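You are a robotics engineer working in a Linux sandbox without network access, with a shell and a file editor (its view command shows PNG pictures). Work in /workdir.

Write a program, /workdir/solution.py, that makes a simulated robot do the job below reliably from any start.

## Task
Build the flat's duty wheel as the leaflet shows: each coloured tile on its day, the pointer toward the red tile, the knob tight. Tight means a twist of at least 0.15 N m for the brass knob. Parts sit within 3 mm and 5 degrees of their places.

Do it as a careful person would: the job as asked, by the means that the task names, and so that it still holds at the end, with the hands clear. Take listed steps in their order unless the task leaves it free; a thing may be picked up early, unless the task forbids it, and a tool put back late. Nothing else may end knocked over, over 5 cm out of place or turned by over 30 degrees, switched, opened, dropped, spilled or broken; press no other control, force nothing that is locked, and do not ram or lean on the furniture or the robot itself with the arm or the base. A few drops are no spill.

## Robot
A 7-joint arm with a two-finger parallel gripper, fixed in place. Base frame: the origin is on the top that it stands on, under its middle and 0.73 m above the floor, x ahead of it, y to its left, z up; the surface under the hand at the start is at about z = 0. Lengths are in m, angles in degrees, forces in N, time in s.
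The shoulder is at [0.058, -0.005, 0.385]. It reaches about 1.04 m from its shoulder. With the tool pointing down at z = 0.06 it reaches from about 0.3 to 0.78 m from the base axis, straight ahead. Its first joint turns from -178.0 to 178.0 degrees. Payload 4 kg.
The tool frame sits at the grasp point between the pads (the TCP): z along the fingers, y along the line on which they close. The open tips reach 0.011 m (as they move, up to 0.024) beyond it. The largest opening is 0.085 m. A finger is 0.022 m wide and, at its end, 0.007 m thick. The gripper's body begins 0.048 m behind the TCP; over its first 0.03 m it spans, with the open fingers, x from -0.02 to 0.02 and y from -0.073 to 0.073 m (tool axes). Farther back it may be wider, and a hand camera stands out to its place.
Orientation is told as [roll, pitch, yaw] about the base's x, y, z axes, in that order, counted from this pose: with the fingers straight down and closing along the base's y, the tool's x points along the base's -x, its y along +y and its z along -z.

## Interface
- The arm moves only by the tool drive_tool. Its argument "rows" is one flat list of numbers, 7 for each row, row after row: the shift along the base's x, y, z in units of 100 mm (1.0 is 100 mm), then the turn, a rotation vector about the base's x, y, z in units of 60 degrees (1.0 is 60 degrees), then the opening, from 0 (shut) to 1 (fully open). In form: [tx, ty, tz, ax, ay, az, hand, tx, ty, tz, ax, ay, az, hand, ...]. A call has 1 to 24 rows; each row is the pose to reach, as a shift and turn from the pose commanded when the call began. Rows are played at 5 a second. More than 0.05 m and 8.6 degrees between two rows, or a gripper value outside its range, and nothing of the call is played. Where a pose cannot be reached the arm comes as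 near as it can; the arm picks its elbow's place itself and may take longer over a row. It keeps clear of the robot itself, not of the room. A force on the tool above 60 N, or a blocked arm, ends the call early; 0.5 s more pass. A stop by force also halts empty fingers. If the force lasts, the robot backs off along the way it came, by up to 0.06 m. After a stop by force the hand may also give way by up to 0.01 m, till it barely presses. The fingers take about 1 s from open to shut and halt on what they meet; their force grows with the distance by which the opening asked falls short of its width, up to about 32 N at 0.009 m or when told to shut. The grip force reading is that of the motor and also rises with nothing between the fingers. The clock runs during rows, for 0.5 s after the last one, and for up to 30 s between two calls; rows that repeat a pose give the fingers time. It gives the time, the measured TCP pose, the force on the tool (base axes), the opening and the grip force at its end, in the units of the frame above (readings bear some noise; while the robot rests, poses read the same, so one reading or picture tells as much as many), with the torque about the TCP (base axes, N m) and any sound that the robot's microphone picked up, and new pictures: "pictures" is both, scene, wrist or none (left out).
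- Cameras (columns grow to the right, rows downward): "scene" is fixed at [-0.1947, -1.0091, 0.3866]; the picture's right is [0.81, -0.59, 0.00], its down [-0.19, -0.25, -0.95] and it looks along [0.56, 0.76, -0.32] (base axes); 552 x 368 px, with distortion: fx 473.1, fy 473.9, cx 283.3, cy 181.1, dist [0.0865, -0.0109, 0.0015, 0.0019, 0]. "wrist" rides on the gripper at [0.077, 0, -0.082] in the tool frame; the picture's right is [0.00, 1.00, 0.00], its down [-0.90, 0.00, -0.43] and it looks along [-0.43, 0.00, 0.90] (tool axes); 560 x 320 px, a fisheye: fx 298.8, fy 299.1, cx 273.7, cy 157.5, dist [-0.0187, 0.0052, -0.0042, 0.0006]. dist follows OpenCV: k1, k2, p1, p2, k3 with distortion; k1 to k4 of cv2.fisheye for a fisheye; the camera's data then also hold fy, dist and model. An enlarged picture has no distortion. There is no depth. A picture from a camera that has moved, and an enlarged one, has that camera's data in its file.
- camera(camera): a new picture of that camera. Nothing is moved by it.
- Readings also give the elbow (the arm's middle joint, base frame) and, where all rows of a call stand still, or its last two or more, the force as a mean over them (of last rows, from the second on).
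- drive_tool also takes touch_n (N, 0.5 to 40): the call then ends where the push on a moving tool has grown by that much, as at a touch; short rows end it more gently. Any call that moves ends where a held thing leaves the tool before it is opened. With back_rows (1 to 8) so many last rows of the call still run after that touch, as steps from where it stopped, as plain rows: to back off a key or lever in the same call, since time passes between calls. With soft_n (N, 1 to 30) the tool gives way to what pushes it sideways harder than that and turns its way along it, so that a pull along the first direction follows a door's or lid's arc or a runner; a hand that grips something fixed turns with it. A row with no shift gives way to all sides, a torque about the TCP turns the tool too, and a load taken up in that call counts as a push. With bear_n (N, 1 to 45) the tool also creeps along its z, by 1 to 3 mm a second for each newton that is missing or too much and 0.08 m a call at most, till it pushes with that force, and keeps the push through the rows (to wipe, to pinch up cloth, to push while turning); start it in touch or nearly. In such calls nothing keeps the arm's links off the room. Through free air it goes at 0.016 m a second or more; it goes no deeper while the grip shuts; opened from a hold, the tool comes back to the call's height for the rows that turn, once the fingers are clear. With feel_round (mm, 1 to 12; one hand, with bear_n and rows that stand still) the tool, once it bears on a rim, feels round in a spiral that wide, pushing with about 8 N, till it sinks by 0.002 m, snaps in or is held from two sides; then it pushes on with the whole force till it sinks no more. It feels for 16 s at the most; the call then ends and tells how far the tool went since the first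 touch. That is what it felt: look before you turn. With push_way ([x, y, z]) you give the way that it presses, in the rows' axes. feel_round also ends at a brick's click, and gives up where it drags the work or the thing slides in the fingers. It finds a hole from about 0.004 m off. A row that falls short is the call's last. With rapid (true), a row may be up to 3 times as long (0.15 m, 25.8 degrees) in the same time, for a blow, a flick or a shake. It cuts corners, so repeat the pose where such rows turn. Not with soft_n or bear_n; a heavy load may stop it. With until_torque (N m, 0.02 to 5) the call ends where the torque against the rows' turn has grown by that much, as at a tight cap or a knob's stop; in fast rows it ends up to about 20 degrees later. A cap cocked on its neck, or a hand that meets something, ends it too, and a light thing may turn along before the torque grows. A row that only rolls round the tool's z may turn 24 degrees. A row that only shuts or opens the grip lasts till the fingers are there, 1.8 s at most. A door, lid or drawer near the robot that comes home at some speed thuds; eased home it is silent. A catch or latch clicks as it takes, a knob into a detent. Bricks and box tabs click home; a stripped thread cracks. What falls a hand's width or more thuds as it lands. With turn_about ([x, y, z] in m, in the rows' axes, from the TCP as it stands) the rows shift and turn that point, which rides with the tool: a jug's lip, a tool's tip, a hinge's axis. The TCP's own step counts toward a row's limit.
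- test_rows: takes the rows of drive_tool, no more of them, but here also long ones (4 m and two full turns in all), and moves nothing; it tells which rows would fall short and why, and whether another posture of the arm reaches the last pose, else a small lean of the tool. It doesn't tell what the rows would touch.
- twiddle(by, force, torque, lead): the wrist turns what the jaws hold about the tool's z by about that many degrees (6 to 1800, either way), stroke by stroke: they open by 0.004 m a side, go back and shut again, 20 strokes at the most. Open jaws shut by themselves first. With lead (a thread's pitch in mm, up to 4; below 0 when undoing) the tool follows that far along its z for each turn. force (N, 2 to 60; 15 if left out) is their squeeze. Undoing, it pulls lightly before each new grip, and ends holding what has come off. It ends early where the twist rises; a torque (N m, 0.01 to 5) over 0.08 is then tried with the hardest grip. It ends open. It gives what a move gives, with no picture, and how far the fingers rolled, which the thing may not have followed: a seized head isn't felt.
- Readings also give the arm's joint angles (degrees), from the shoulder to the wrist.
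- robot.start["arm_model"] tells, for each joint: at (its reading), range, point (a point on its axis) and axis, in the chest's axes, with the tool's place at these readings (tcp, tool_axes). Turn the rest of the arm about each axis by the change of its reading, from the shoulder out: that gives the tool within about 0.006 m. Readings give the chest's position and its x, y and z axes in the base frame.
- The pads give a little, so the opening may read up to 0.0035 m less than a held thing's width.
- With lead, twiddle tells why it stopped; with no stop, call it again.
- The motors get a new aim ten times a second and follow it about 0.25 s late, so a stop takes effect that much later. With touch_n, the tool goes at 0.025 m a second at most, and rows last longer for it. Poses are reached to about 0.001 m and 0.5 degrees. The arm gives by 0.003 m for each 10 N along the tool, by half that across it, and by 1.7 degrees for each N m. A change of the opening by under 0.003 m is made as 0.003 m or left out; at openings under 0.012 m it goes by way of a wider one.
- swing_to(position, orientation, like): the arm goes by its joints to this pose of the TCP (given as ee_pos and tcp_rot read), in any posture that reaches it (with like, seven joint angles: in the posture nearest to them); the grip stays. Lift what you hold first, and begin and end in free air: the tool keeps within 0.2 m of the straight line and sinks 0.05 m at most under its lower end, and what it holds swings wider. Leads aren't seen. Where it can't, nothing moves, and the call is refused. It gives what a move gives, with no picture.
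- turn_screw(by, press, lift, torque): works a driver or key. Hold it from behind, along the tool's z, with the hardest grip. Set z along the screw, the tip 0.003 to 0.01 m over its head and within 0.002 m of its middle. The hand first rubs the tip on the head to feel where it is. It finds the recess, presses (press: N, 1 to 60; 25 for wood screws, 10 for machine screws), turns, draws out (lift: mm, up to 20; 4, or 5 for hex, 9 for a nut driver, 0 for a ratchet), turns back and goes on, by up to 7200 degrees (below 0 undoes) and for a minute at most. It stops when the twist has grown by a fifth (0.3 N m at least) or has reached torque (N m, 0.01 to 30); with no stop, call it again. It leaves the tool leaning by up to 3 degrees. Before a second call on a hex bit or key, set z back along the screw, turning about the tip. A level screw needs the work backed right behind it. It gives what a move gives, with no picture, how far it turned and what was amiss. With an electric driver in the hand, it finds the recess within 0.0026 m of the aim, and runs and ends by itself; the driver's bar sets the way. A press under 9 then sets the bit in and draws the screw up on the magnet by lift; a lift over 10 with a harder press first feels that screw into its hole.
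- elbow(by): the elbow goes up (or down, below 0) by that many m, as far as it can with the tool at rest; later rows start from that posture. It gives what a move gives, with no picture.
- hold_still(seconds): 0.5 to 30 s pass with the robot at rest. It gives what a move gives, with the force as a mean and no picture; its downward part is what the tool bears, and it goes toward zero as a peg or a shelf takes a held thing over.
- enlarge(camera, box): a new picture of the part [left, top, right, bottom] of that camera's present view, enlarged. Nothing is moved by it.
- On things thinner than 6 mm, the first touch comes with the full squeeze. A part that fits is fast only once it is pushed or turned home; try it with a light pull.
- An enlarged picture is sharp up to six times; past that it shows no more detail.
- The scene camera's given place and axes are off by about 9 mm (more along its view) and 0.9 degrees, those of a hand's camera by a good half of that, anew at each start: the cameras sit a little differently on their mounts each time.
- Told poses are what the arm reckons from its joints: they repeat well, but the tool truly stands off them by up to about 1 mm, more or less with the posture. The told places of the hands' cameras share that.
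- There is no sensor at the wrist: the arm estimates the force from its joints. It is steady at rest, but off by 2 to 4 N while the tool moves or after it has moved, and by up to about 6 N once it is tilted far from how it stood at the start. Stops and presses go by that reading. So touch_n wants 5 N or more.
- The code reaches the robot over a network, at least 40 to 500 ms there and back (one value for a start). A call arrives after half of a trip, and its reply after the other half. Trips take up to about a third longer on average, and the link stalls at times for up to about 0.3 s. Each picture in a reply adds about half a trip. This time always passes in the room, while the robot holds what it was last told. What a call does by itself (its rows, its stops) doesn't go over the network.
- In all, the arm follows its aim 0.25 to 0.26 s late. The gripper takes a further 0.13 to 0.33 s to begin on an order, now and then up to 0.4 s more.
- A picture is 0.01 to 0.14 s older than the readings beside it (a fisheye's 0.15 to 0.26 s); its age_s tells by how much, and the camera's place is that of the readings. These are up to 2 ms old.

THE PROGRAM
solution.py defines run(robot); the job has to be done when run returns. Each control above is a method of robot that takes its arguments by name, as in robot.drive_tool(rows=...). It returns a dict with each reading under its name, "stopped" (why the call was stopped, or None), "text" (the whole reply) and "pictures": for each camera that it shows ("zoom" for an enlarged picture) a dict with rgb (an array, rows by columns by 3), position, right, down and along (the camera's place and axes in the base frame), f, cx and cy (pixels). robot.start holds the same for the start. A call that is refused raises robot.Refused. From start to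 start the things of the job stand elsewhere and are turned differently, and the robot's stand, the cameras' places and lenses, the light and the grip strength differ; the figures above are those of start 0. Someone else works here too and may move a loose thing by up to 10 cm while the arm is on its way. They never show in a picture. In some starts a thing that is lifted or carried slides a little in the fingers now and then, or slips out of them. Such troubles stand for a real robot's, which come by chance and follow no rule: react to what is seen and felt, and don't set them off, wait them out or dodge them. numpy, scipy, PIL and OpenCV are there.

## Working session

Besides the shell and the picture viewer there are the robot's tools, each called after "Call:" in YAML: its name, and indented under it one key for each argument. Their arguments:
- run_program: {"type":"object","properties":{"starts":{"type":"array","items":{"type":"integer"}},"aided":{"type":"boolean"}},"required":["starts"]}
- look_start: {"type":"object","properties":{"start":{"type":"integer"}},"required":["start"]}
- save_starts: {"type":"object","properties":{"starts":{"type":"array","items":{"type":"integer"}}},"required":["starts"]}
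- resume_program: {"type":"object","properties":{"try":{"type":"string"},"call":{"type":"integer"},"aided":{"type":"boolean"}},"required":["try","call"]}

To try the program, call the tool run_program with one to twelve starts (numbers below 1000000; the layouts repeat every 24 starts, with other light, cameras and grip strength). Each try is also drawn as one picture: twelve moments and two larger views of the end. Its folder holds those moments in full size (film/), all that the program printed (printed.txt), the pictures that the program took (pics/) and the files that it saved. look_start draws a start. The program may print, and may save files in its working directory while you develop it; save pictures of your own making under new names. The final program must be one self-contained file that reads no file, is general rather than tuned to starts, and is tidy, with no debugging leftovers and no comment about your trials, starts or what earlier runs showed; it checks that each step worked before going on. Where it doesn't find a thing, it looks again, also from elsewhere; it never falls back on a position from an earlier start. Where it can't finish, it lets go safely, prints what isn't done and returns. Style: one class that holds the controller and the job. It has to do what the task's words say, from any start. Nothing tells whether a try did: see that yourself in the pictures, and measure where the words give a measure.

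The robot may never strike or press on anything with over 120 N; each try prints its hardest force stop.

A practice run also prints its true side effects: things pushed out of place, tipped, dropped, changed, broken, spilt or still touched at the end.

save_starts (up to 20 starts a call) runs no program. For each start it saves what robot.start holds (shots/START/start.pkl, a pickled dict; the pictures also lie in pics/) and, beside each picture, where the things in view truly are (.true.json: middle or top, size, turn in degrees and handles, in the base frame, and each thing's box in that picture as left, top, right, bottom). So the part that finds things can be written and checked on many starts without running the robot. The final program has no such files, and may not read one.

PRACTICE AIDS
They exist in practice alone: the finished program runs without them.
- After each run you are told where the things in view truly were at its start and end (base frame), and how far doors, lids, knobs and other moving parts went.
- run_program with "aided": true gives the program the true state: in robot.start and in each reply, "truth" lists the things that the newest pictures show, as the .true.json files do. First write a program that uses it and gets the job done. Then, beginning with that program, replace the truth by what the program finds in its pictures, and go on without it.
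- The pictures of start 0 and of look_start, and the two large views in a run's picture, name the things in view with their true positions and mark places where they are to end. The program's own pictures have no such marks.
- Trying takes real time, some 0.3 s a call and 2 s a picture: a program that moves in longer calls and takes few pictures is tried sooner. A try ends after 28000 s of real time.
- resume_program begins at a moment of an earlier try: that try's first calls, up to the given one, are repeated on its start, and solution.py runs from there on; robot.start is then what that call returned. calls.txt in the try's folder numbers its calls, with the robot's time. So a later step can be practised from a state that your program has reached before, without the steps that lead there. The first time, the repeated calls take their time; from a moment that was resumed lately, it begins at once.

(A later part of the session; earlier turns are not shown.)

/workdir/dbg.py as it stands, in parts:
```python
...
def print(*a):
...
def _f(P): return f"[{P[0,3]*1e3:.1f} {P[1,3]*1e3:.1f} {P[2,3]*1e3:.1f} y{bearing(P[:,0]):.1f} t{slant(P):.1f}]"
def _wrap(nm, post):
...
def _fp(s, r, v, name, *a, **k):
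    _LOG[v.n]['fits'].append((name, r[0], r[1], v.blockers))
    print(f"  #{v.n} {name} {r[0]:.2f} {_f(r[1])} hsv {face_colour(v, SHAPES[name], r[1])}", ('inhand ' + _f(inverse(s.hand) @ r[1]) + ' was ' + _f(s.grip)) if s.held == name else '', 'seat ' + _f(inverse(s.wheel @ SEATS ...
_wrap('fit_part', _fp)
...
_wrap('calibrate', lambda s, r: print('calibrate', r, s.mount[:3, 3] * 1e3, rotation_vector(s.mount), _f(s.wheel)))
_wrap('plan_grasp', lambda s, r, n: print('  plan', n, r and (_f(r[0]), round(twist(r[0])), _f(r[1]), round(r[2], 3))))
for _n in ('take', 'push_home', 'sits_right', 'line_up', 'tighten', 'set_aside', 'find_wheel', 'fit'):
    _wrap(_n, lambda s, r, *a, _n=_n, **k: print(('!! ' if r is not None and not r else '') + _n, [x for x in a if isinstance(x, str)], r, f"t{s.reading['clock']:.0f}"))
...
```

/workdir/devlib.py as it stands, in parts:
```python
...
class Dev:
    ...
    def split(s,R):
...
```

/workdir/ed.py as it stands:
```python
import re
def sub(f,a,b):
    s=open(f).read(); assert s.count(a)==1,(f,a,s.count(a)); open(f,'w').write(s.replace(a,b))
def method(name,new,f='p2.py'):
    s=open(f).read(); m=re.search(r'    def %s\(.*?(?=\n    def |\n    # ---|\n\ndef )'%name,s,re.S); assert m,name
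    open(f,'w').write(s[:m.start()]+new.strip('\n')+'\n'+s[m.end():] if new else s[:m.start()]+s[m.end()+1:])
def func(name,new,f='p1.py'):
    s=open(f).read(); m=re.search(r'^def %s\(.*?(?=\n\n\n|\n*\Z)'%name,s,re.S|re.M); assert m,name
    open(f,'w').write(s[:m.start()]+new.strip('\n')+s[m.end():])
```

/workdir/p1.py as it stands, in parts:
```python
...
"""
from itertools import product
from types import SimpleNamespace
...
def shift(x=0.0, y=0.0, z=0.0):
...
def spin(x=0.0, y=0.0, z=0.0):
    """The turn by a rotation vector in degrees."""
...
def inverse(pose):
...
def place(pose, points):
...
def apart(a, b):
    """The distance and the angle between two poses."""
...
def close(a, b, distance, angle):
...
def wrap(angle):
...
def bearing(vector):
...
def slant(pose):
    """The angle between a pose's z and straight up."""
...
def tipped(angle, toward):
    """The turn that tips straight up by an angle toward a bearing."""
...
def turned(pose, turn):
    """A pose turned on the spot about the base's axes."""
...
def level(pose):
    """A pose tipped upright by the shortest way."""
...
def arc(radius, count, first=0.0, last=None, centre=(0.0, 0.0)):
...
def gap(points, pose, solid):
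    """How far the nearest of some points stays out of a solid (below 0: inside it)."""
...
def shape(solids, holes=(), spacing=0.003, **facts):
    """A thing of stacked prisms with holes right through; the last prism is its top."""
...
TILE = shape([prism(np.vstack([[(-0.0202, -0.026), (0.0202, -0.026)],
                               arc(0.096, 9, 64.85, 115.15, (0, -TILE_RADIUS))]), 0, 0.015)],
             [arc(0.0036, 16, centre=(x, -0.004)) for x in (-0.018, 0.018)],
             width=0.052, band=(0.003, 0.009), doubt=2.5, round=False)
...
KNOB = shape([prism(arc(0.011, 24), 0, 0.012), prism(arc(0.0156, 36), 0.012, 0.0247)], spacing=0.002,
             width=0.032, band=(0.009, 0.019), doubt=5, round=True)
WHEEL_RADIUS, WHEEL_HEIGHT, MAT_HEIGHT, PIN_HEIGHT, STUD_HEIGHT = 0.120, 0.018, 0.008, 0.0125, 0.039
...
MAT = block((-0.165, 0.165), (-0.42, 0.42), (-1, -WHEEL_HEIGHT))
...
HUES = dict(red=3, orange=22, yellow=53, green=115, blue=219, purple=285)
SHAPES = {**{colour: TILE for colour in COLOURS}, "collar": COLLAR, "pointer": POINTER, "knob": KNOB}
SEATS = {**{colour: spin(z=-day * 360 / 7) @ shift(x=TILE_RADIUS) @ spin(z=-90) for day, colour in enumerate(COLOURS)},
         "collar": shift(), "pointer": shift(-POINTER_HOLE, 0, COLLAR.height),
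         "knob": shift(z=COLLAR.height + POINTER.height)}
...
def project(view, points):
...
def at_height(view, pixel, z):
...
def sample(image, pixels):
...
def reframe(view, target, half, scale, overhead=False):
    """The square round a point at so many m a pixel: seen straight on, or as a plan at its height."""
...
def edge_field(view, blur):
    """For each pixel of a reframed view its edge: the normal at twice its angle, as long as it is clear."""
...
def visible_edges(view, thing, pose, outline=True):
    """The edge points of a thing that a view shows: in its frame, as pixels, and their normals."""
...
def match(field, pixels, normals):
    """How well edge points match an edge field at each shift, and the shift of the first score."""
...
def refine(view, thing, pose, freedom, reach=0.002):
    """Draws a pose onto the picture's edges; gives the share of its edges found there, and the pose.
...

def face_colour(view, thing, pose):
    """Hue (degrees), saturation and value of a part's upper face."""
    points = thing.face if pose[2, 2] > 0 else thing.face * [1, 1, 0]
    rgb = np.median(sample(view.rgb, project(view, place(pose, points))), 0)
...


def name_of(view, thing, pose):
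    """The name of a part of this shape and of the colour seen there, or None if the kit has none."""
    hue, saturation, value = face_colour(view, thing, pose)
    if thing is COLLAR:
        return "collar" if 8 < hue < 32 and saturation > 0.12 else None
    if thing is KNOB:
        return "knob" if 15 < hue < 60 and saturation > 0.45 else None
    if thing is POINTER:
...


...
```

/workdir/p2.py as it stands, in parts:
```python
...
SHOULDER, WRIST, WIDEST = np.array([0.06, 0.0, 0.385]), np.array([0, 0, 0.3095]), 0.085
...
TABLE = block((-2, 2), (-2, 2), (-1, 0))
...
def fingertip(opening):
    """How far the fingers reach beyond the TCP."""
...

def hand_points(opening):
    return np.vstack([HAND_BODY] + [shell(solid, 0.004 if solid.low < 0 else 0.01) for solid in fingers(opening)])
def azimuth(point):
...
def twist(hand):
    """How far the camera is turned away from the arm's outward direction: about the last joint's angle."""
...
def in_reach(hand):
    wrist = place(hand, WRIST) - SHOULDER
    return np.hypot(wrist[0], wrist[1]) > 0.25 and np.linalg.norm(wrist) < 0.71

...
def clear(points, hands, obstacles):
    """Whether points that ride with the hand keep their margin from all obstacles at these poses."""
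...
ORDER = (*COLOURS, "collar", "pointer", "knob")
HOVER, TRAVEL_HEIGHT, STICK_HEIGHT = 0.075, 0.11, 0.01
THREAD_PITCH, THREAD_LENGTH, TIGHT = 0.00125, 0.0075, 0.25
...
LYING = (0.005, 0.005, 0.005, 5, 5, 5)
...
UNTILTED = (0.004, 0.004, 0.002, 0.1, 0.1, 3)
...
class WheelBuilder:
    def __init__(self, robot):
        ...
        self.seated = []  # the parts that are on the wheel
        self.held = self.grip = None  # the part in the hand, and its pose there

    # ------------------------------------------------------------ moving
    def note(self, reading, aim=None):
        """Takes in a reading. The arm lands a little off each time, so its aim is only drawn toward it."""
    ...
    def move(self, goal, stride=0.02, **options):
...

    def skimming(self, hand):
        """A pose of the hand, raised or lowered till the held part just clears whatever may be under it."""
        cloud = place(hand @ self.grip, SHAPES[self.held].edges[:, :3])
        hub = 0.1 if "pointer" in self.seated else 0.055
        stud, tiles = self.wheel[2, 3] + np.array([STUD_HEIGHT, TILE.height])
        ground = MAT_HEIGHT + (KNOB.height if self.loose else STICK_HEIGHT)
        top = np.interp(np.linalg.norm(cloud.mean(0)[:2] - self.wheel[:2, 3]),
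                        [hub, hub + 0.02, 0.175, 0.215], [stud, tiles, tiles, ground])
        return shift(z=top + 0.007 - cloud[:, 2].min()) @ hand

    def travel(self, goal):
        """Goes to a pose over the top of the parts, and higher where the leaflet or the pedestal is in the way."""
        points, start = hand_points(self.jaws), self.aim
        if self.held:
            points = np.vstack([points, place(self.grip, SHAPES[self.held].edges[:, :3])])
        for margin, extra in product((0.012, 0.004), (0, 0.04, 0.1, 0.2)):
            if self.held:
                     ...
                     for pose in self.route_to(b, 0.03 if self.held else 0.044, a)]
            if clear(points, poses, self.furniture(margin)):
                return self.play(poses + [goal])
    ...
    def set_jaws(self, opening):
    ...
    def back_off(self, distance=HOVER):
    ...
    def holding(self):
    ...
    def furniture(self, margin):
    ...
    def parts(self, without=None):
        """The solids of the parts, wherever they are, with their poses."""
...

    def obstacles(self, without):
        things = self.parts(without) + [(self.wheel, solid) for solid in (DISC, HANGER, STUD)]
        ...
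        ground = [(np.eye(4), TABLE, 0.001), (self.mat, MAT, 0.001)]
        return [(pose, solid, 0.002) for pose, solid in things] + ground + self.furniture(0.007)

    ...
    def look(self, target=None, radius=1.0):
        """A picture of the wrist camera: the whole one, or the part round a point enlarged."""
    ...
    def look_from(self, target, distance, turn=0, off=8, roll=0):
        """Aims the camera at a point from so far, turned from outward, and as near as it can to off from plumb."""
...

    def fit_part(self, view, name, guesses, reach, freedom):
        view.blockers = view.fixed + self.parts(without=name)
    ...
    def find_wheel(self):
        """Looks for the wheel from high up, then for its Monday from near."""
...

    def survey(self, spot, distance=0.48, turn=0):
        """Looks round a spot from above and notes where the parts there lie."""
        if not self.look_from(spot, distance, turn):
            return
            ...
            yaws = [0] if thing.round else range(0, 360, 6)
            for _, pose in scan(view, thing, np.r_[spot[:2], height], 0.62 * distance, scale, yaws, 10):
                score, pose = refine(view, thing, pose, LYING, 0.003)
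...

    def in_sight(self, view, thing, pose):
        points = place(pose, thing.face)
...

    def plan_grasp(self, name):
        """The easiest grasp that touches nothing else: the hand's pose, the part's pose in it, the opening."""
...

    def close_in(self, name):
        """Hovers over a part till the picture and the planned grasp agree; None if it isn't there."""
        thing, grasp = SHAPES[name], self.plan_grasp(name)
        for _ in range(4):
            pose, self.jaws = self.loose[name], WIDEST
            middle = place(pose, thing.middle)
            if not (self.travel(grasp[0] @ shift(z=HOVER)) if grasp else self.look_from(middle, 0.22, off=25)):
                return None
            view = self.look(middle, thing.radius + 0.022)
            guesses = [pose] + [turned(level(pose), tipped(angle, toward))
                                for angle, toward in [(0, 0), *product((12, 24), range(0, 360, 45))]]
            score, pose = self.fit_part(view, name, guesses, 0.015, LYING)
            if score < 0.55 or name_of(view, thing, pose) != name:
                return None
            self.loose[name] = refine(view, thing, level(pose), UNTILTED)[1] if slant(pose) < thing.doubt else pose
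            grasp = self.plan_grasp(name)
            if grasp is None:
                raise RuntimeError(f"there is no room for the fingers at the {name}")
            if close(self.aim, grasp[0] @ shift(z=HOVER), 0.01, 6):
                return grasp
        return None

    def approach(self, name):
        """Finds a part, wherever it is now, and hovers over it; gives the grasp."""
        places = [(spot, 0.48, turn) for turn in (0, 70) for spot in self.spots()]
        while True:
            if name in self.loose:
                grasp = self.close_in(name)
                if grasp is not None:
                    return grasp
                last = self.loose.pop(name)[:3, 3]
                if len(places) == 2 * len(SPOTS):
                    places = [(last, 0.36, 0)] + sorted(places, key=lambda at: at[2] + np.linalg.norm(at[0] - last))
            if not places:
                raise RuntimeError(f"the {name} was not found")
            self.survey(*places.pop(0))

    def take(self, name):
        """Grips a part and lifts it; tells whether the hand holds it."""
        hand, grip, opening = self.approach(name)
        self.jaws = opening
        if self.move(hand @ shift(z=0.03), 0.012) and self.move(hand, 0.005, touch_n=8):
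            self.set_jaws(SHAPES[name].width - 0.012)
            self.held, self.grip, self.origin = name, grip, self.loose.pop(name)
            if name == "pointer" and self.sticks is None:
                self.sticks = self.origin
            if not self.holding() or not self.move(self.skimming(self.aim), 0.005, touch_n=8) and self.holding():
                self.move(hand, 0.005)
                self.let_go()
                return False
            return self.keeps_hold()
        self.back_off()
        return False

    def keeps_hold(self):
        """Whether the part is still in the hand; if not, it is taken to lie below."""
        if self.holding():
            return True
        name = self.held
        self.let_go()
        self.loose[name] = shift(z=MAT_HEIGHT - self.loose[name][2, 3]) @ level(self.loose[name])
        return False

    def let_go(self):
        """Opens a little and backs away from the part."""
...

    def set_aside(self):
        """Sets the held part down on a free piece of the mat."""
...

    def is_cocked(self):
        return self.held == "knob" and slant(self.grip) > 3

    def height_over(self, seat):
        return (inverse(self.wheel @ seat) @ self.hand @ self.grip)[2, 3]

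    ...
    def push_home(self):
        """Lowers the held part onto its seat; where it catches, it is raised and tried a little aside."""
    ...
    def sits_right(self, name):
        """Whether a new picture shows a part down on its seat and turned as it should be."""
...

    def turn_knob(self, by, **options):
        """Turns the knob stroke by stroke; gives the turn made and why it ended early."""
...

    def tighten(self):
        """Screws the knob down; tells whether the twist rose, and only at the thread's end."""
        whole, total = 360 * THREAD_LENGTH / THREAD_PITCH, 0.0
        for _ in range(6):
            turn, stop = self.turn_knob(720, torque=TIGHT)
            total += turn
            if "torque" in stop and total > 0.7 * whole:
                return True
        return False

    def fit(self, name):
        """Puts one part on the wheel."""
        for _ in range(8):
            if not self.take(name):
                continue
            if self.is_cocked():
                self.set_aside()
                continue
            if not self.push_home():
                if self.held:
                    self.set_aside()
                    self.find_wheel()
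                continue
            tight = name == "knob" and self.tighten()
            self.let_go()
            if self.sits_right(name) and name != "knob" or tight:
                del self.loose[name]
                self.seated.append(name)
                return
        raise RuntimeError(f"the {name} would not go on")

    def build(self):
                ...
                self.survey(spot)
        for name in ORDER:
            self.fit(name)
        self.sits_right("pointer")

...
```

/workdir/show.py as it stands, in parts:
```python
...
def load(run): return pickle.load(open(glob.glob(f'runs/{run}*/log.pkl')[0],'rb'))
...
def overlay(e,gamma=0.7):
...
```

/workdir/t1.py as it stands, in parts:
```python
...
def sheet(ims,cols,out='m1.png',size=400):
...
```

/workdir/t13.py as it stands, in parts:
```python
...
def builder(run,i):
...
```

```bash
cd /workdir && cp p1.py p1_v3b.py && cp p2.py p2_v3b.py && cat > e2.py <<'E'
from ed import *
func('locate','''
def locate(view, thing, guesses, reach, freedom, tries=4, name=None):
    """The best fit of a thing near some guessed poses, which are first slid over the picture.

    With a part's name, they are slid only to where the picture has its colour.
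    """
    def merit(score, pose):
        return score - 0.004 * min(25, slant(inverse(guesses[0]) @ pose))

    scale = thing.radius / (50 if reach < 0.05 else 22)
    patch = reframe(view, place(guesses[0], thing.middle), 1.3 * thing.radius + reach, scale)
    field, slid = edge_field(patch, 1.0), []
    allowed = np.hypot(*np.indices(field.shape[:2]) - len(field) // 2) * scale <= reach
    if name:
        allowed &= cv2.GaussianBlur(np.float32(has_colour(name, patch.rgb)), (0, 0), 6) > 0.35
    for guess in guesses:
        _, pixels, normals = visible_edges(patch, thing, guess)
        if len(pixels) >= 20:
            scores, first = match(field, pixels, normals)
            middle = place(guess, thing.middle)
            first = first + project(patch, middle)
            scores *= np.roll(allowed, -np.round(first).astype(int), (1, 0))[:scores.shape[0], :scores.shape[1]]
            _, score, _, best = cv2.minMaxLoc(scores)
            if score > 0:
                slid.append((score, shift(*at_height(patch, first + best, middle[2]) - middle) @ guess))
    slid.sort(key=lambda fit: -merit(*fit))
    return max((refine(view, thing, pose, freedom, 2 * scale) for _, pose in slid[:tries]),
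               key=lambda fit: merit(*fit), default=(0.0, guesses[0]))
''')
func('face_colour','''
def has_colour(name, rgb):
    """Which pixels have the colour of a part."""
    hue, saturation, value = np.moveaxis(cv2.cvtColor(np.float32(rgb / 255), cv2.COLOR_RGB2HSV), 2, 0)
    if name == "collar":
        return (8 < hue) & (hue < 32) & (saturation > 0.12)
    if name == "knob":
        return (15 < hue) & (hue < 60) & (saturation > 0.45)
    if name == "pointer":
        return (saturation < 0.35) & (value < 0.65)
    # The lamps give white a warm tint.
    white = abs(saturation * np.exp(1j * np.radians(hue - 38)) - 0.07) < 0.165
    if name == "white":
        return white
    return ~white & (abs(wrap(hue - HUES[name])) <= np.min([abs(wrap(hue - other)) for other in HUES.values()], 0))
''')
func('name_of','''
def name_of(view, thing, pose):
    """The name of a part of this shape and of the colour seen there, or None if the kit has none."""
    points = thing.face if slant(pose) < 45 else (thing.face + thing.middle) / 2
    rgb = np.median(sample(view.rgb, project(view, place(pose, points))), 0)[None, None]
    return next((name for name in SHAPES if SHAPES[name] is thing and has_colour(name, rgb).all()), None)
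''')
sub('p2.py','''        self.held = self.grip = None  # the part in the hand, and its pose there
''','''        self.held = self.grip = self.origin = None  # the part in the hand, its pose there, and where it lay
        self.missed = []  # the poses of the hand at grasps that came to nothing
''')
method('skimming','''
    def skimming(self, hand):
        """A pose of the hand, raised or lowered till it and its part just clear whatever may be under them."""
        cloud = place(hand, self.riders())
        hub = 0.07 if "pointer" in self.seated else 0.015
        stud, tiles = self.wheel[2, 3] + np.array([STUD_HEIGHT, TILE.height])
        ground = MAT_HEIGHT + (KNOB.height if self.loose else STICK_HEIGHT)
        tops = np.interp(np.linalg.norm(cloud[:, :2] - self.wheel[:2, 3], axis=1),
                         [hub, hub + 0.025, 0.135, 0.175], [stud, tiles, tiles, ground])
        return shift(z=(tops - cloud[:, 2]).max() + 0.007) @ hand
''')
sub('p2.py','''    def skimming(self, hand):''','''    def riders(self):
        """Points of the hand and of what it holds, in the hand's frame."""
        if not self.held:
            return hand_points(self.jaws)
        thing = SHAPES[self.held]
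        return np.vstack([hand_points(thing.width), place(self.grip, thing.edges[:, :3])])

    def skimming(self, hand):''')
sub('p2.py','''        points, start = hand_points(self.jaws), self.aim
        if self.held:
            points = np.vstack([points, place(self.grip, SHAPES[self.held].edges[:, :3])])
''','''        if abs(wrap(self.reading["joint angles"][6] - twist(self.hand))) > 35:
            self.note(self.robot.elbow(by=0.3), self.aim)  # a raised elbow leaves the wrist its full range
        points, start = self.riders(), self.aim
''')
sub('p2.py','''def hand_points(opening):''','''@lru_cache
def hand_points(opening):''')
sub('p1.py','from itertools import product','from functools import lru_cache\nfrom itertools import product')
sub('p2.py','product((0.012, 0.004), (0, 0.04, 0.1, 0.2))','product((0.012, 0.003), (0, 0.04, 0.1, 0.2))')
sub('p2.py','def obstacles(self, without):','def obstacles(self, without, margin=0.01):')
sub('p2.py','self.furniture(0.007)','self.furniture(margin)')
method('fit_part','''
    def fit_part(self, view, name, guesses, reach, freedom, **options):
        view.blockers = view.fixed + self.parts(without=name)
        return locate(view, SHAPES[name], guesses, reach, freedom, **options)
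''')
sub('p2.py','def survey(self, spot, distance=0.48, turn=0):','def survey(self, spot, turn=0):')
sub('p2.py','if not self.look_from(spot, distance, turn):','if not self.look_from(spot, 0.48, turn):')
sub('p2.py','0.62 * distance, scale','0.3, scale')
sub('p2.py','''    def in_sight(self, view, thing, pose):''','''    def hunt(self, name, spot, turn=0):
        """Looks closely round a spot for a part, however it has come to lie; tells whether it is there."""
        thing, spot = SHAPES[name], np.r_[spot[:2], 0.02]
        if not self.look_from(spot, 0.32, turn):
            return False
        view = self.look(spot, 0.17)
        tilts = [(0, 0), *product([15], range(0, 360, 60)), *product([30], range(0, 360, 45))]
        if thing.round:
            tilts += [*product([90], range(0, 360, 10))] + [(180, 0)] * (thing is KNOB)
        guesses = [shift(*spot[:2], height) @ tipped(*tilt) @ spin(z=yaw) @ shift(*-thing.middle)
                   for height, tilt, yaw in product((0.02, 0.045), tilts, [0] if thing.round else range(0, 360, 8))]
        score, pose = self.fit_part(view, name, guesses, 0.125, LYING, tries=16, name=name)
        if score < 0.55 or name_of(view, thing, pose) != name:
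            return False
        self.loose[name] = pose
        return True

    def in_sight(self, view, thing, pose):''')
sub('p2.py','''tries=16, name=name)''','''tries=16, colour=name)''')
sub('p1.py','tries=4, name=None):','tries=4, colour=None):')
sub('p1.py',"With a part's name, they are slid only to where the picture has its colour.","colour: a part's name; they are then slid only to where the picture has its colour.")
sub('p1.py','''    if name:
        allowed &= cv2.GaussianBlur(np.float32(has_colour(name,''','''    if colour:
        allowed &= cv2.GaussianBlur(np.float32(has_colour(colour,''')
method('plan_grasp','''
    def grasps(self, name, pose):
        """The grasps of a part that are within reach, easiest first: the hand's pose, and the part's in it."""
        thing, fallen, options = SHAPES[name], slant(pose) > 45, []
        low, middle = thing.band
        yaws, rolls = (0, 180), (0, -5, 5, -10, 10)
        if thing.round:
            first = bearing(pose[2]) if 45 < slant(pose) < 135 else -bearing(pose[:, 0])
            yaws, rolls = first + np.arange(0, 360, 15), (0,)
        pitches, lifts = (range(-160, 161, 4), (0, -0.2)) if fallen else (range(-40, 41, 4), (0, 0.2))
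        for yaw, pitch, roll, lift in product(yaws, pitches, rolls, lifts):
            corner = 0.011 * np.sin(np.radians(abs(pitch))) + thing.width / 2 * np.sin(np.radians(abs(roll)))
            depth = 0.003 if fallen else (middle - low - corner) / np.cos(np.radians(pitch))
            onto = shift(z=middle + lift * thing.height) @ spin(z=yaw) @ spin(y=pitch) @ spin(x=roll)
            hand = pose @ onto @ shift(z=fingertip(thing.width) - depth)
            if depth < lift * thing.height or not (in_reach(hand) and in_reach(hand @ shift(z=HOVER))):
                continue
            grip, twists = inverse(hand) @ pose @ spin(z=yaw if thing.round else 0), [twist(hand)]
            if not thing.round:
                seated = self.wheel @ SEATS[name] @ inverse(grip)
                twists += [twist(seated) if in_reach(seated) else 1000]
            cost = abs(pitch) / 8 + abs(roll) / 3 + 10 * abs(lift) + slant(hand) / 30
            cost += sum(abs(angle) / 120 + max(0, abs(angle) - 150) / 15 for angle in twists)
            cost += apart(hand, self.hand)[1] / 60 * (apart(hand, self.hand)[0] < 1.3 * HOVER)
            options.append((cost + sum(2 for other in self.missed if close(hand, other, 0.004, 6)), hand, grip))
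        return sorted(options, key=lambda option: option[0])

    def plan_grasp(self, name, pose):
        """The easiest grasp that touches nothing else: the hand's pose, the part's pose in it, the opening."""
        options = [(cost + extra, hand, grip, SHAPES[name].width + room, margin)
                   for cost, hand, grip in self.grasps(name, pose)
                   for extra, room, margin in ((0, 0.016, 0.01), (1.5, 0.008, 0.01), (5, 0.008, 0.004))]
        obstacles = {margin: self.obstacles(name, margin) for margin in (0.01, 0.004)}
        for _, hand, grip, opening, margin in sorted(options, key=lambda option: option[0]):
            hands = [hand @ shift(z=back) for back in (0, 0.015, 0.04, HOVER)] + [shift(z=0.03) @ hand]
            if clear(hand_points(opening), hands, obstacles[margin]):
                return hand, grip, opening
        return None

    def slide_clear(self, name):
        """Slides a part away from what hems it in, with the shut fingertips on its face."""
        thing, pose, obstacles = SHAPES[name], self.loose[name], self.obstacles(name, 0.004)
        face = place(pose, np.r_[thing.middle[:2], thing.height])
        rim = place(pose, thing.edges[thing.edges[:, 2] > 0, :3])
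        things = [(where, solid) for where, solid, _ in obstacles if solid is not TABLE and solid is not MAT]
        steps = sorted(np.c_[arc(0.04, 12), np.zeros(12)],
                       key=lambda step: -min(gap(rim + step, *other) for other in things))
        for step, lean, yaw in product(steps[:5], (0, 15, 30), (0, 90, -90)):
            hand = shift(*face) @ tipped(lean, bearing(step)) @ spin(z=azimuth(face) + yaw) @ shift(z=fingertip(0))
            hands = [hand @ shift(z=HOVER), hand, shift(*step) @ hand]
            if all(map(in_reach, hands)) and clear(hand_points(0), hands, obstacles):
                break
        else:
            raise RuntimeError(f"there is no room for the fingers at the {name}")
        if self.travel(hands[0]):
            self.set_jaws(0)
            self.move(hand @ shift(z=0.012), 0.012)
            self.move(hand @ shift(z=-0.008), 0.002, touch_n=5)
            self.move(shift(*step) @ self.aim, 0.004, bear_n=7)
            self.back_off()
            self.hunt(name, face + step)
''')
method('close_in','''
    def close_in(self, name):
        """Hovers over a part till the picture and the planned grasp agree; None if it isn't there."""
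        thing, grasp = SHAPES[name], self.plan_grasp(name, self.loose[name])
        for _ in range(6):
            pose, self.jaws = self.loose[name], WIDEST
            middle = place(pose, thing.middle)
            if not (self.travel(grasp[0] @ shift(z=HOVER)) if grasp else self.look_from(middle, 0.22, off=25)):
                return None
            view = self.look(middle, thing.radius + 0.022)
            guesses = [pose] + [turned(pose, tipped(*tilt)) for tilt in product((12, 24), range(0, 360, 45))]
            score, pose = self.fit_part(view, name, guesses, 0.015, LYING)
            if score < 0.55 or name_of(view, thing, pose) != name:
                return None
            self.loose[name] = refine(view, thing, level(pose), UNTILTED)[1] if slant(pose) < thing.doubt else pose
            seen_near, grasp = grasp is not None, self.plan_grasp(name, self.loose[name])
            if grasp is None:
                self.slide_clear(name)
                grasp = self.plan_grasp(name, self.loose[name])
            elif seen_near and close(self.aim, grasp[0] @ shift(z=HOVER), 0.01, 6):
                return grasp
        return None
'''.replace("seen_near, grasp = grasp is not None, ","grasp = ").replace("seen_near and ",""))
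method('approach','''
    def approach(self, name):
        """Finds a part, wherever it is now, and hovers over it; gives the grasp."""
        grasp = name in self.loose and self.close_in(name)
        if grasp:
            return grasp
        last = self.loose.get(name, self.wheel)[:3, 3]
        spots = [last] + sorted(self.spots(), key=lambda spot: np.linalg.norm(spot - last))
        for turn, spot in product((0, 70), spots):
            self.loose.pop(name, None)
            if spot is not last:
                self.survey(spot, turn)
            grasp = self.hunt(name, self.loose[name][:3, 3] if name in self.loose else spot, turn) and self.close_in(name)
            if grasp:
                return grasp
        raise RuntimeError(f"the {name} was not found")
''')
method('take','''
    def take(self, name):
        """Grips a part and lifts it; tells whether the hand holds it."""
        hand, grip, self.jaws = self.approach(name)
        if not (self.move(hand @ shift(z=0.03), 0.012) and self.move(hand, 0.005, touch_n=8)):
            self.missed.append(hand)
            self.back_off()
            return False
        self.set_jaws(SHAPES[name].width - 0.012)
        self.held, self.grip, self.origin = name, grip, self.loose.pop(name)
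        if not self.holding():
            self.missed.append(hand)
        elif not self.move(self.skimming(self.aim), 0.005, touch_n=8) and self.holding():
            self.missed.append(hand)  # it is caught on something
            self.move(hand, 0.005, touch_n=8)
            self.let_go()
            return False
        return self.keeps_hold()
''')
method('keeps_hold','''
    def keeps_hold(self):
        """Whether the part is still in the hand; if not, it is looked for below."""
        if self.holding():
            return True
        name = self.held
        self.let_go()
        self.hunt(name, self.loose[name][:3, 3])
        return False
''')
method('set_aside','''
    def set_aside(self, room=0.19):
        """Sets the held part down on the mat, so far from the stud: upright if the hand can lean that far."""
        thing, centre = SHAPES[self.held], self.wheel[:3, 3]
        taken = [pose[:3, 3] for pose in (*self.loose.values(), self.sticks) if pose is not None]
        spots = [place(self.mat, [x, y, -WHEEL_HEIGHT])
                 for x, y in product(np.arange(-0.1, 0.11, 0.025), np.arange(-0.36, 0.37, 0.03))]
        spots = [spot for spot in spots if 0.32 < np.linalg.norm((spot - SHOULDER)[:2]) < 0.6
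                 and np.linalg.norm(spot - centre) > room and all(np.linalg.norm(spot - other) > 0.11 for other in taken)]
        spots = sorted(spots, key=lambda spot: np.linalg.norm(spot - self.hand[:3, 3]))[:12]
        sides = [shift(z=thing.width / 2) @ spin(y=turn) @ shift(*-thing.middle) for turn in (90, -90) if thing.round]
        hands = []
        for rest, spot in product([np.eye(4)] + sides, spots):
            # With the jaws closing toward the arm, and a top that points away from the wheel, it is easy to take again.
            poses = [shift(*spot) @ spin(z=azimuth(spot) + yaw) @ rest for yaw in (90, -90, 60, -60, 120, -120, 0)]
            hands += [pose @ inverse(self.grip) for pose in poses if pose[:2, 2] @ (spot - centre)[:2] >= 0]
        points, obstacles = hand_points(thing.width + 0.008), self.obstacles(self.held)
        hand = next((hand for hand in hands if in_reach(hand) and abs(twist(hand)) < 150
                     and clear(points, [hand, hand @ shift(z=HOVER)], obstacles)), self.origin @ inverse(self.grip))
        self.travel(self.skimming(hand))
        if self.keeps_hold():
            self.move(shift(z=-0.012) @ hand, 0.003, touch_n=6)
            self.let_go()
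''')
sub('p2.py','''    return np.hypot(wrist[0], wrist[1]) > 0.25 and np.linalg.norm(wrist) < 0.71''','''    return np.hypot(wrist[0], wrist[1]) > 0.25 and np.linalg.norm(wrist) < 0.71 and slant(hand) < 62''')
method('is_cocked','''
    def is_cocked(self):
        """Whether the held part sits too crooked in the fingers to be fitted so."""
        return slant(self.grip) > (3 if self.held == "knob" else 30)
''')
method('tighten','''
    def tighten(self):
        """Screws the knob down; tells whether the twist rose, which it may only do at the thread's end."""
        turn = 0.0
        for _ in range(6):
            self.note(self.robot.twiddle(by=720, force=15, torque=TIGHT, lead=1000 * THREAD_PITCH))
            self.jaws = self.reading["opening"]
            turn += self.reading["fingers rolled"]
            if "torque asked" in (self.reading["stopped"] or ""):
                if turn / 360 * THREAD_PITCH > 0.7 * THREAD_LENGTH:
                    return True
                self.let_go()
                raise RuntimeError("the knob jammed before it was down")
        return False
''')
method('turn_knob','')
method('fit','''
    def fit(self, name):
        """Puts one part on the wheel."""
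        self.missed = []
        for _ in range(12):
            if not self.take(name):
                continue
            if not self.is_cocked() and self.push_home():
                fast = name != "knob" or self.tighten()
                self.let_go()
                if fast and (self.sits_right(name) or name == "knob"):
                    del self.loose[name]
                    self.seated.append(name)
                    return
            elif self.held and self.is_cocked():
                self.set_aside()
            elif self.held:
                self.set_aside(room=0.27)  # the wheel may not be where it was
                self.find_wheel()
        raise RuntimeError(f"the {name} would not go on")
''')
sub('p2.py','''        for name in ORDER:
            self.fit(name)
''','''        self.sticks = self.loose.get("pointer")
        for name in ORDER:
            self.fit(name)
''')
sub('dbg.py',"hsv {face_colour(v, SHAPES[name], r[1])}","{name_of(v, SHAPES[name], r[1])}")
sub('dbg.py','lambda s, r, n: print(','lambda s, r, n, *a: print(')
sub('dbg.py',"'find_wheel', 'fit'):","'find_wheel', 'fit', 'hunt'):")
open('dbg.py','a').write('''
_wrap('slide_clear', lambda s, r, n: print('!! slide', n, _f(s.loose[n])))
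_note = WheelBuilder.note
def _capped(s, R, aim=None):
    if R['clock'] > 2600: raise SystemError('dev cap')
    _note(s, R, aim)
    if 'joint angles' in R and aim is not None and aim is getattr(s, '_last', None): print('    elbow', round(wrap(R['joint angles'][6] - twist(s.hand))), R['stopped'])
    s._last = s.aim
WheelBuilder.note = _capped
''')
E
python3 e2.py && ./build.sh drop.py
cat > t14.py <<'E'
exec(open('t13.py').read().split("if __name__")[0])
def offline_hunt(run,i,name,spot):
    b,e,v=builder(run,i); b.look_from=lambda *a,**k:True; b.look=lambda *a,**k:v
    fp=b.fit_part
    def f(*a,**k):
        r=fp(*a,**k); e['fits']=[(name,*r,v.blockers)]; print(run,i,name,round(r[0],2),(place(r[1],SHAPES[name].middle)*1e3).round(),round(slant(r[1])),name_of(v,SHAPES[name],r[1]),end=' '); return r
    b.fit_part=f; t0=time.time(); ok=b.hunt(name,np.array(spot)); print(ok,round(time.time()-t0,1)); 
    if ok:
        t0=time.time(); g=b.plan_grasp(name,b.loose[name]); print('   plan',g and (round(slant(g[0])),round(twist(g[0])),round(slant(g[1])),g[2]),round(time.time()-t0,1))
    return e
if __name__=='__main__':
    E=[offline_hunt('018_start41',20,'blue',[.39,-.29]),offline_hunt('018_start41',20,'white',[.39,-.29]),offline_hunt('018_start41',20,'collar',[.39,-.29]),offline_hunt('018_start41',20,'knob',[.39,-.29]),offline_hunt('018_start41',20,'pointer',[.39,-.29]),offline_hunt('018_start42',62,'collar',[.28,-.29])]
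    L=load('012_start20'); e=L[68]; print(len(L)); E.append(offline_hunt('012_start20',68,'knob',[f for f in L[67]['fits']][0][2][:2,3]))
    sheet([overlay(E[k]) for k in(0,5,6)],3,size=380)
E
python3 t14.py
```

```text
Traceback (most recent call last):
  File "/workdir/t14.py", line 1, in <module>
    exec(open('t13.py').read().split("if __name__")[0])
    ~~~~^^^^^^^^^^^^^^^^^^^^^^^^^^^^^^^^^^^^^^^^^^^^^^^
  File "<string>", line 2
    exec(open('show.py').read().split("
                                      ^
SyntaxError: unterminated string literal (detected at line 2)
```

View /workdir/m1.png

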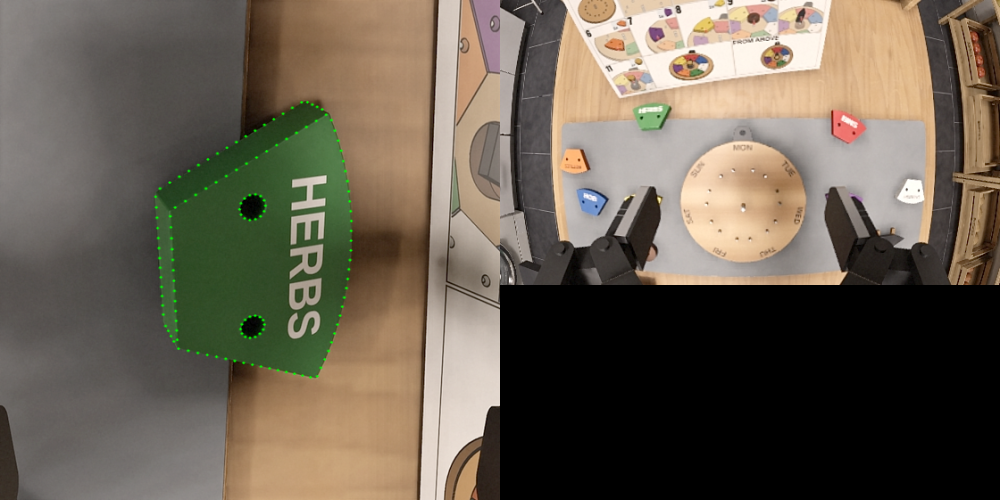

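```bash
cd /workdir; ls; wc -l p1.py p2.py dbg.py; cat build.sh
```

```text
__pycache__
build.sh
cal0.pkl
cal0.py
cal1.py
dbg.py
devlib.py
drop.py
e1.py
e2.py
ed.py
ex1.py
ex2.py
lay.py
m1.png
m2.png
m_scene.png
m_wrist.png
meas.py
mont.py
mounts.pkl
p1.py
p1_v1.py
p1_v2.py
p1_v3.py
p1_v3b.py
p2.py
p2_v1.py
p2_v2.py
p2_v3.py
p2_v3b.py
pics
runs
shots
show.py
solution.py
start0
summ.py
t1.py
t10.py
t11.py
t12.py
t13.py
t14.py
t2.py
t3.py
t4.py
t5.py
t6.py
t7.py
t8.py
t9.py
tab.py
  471 p1.py
  660 p2.py
   57 dbg.py
 1188 total
#!/bin/bash
cd /workdir; if [ "$1" = final ]; then cat p1.py p2.py > solution.py; else cat p1.py p2.py dbg.py $1 > solution.py; fi; python3 -c "import solution"
```

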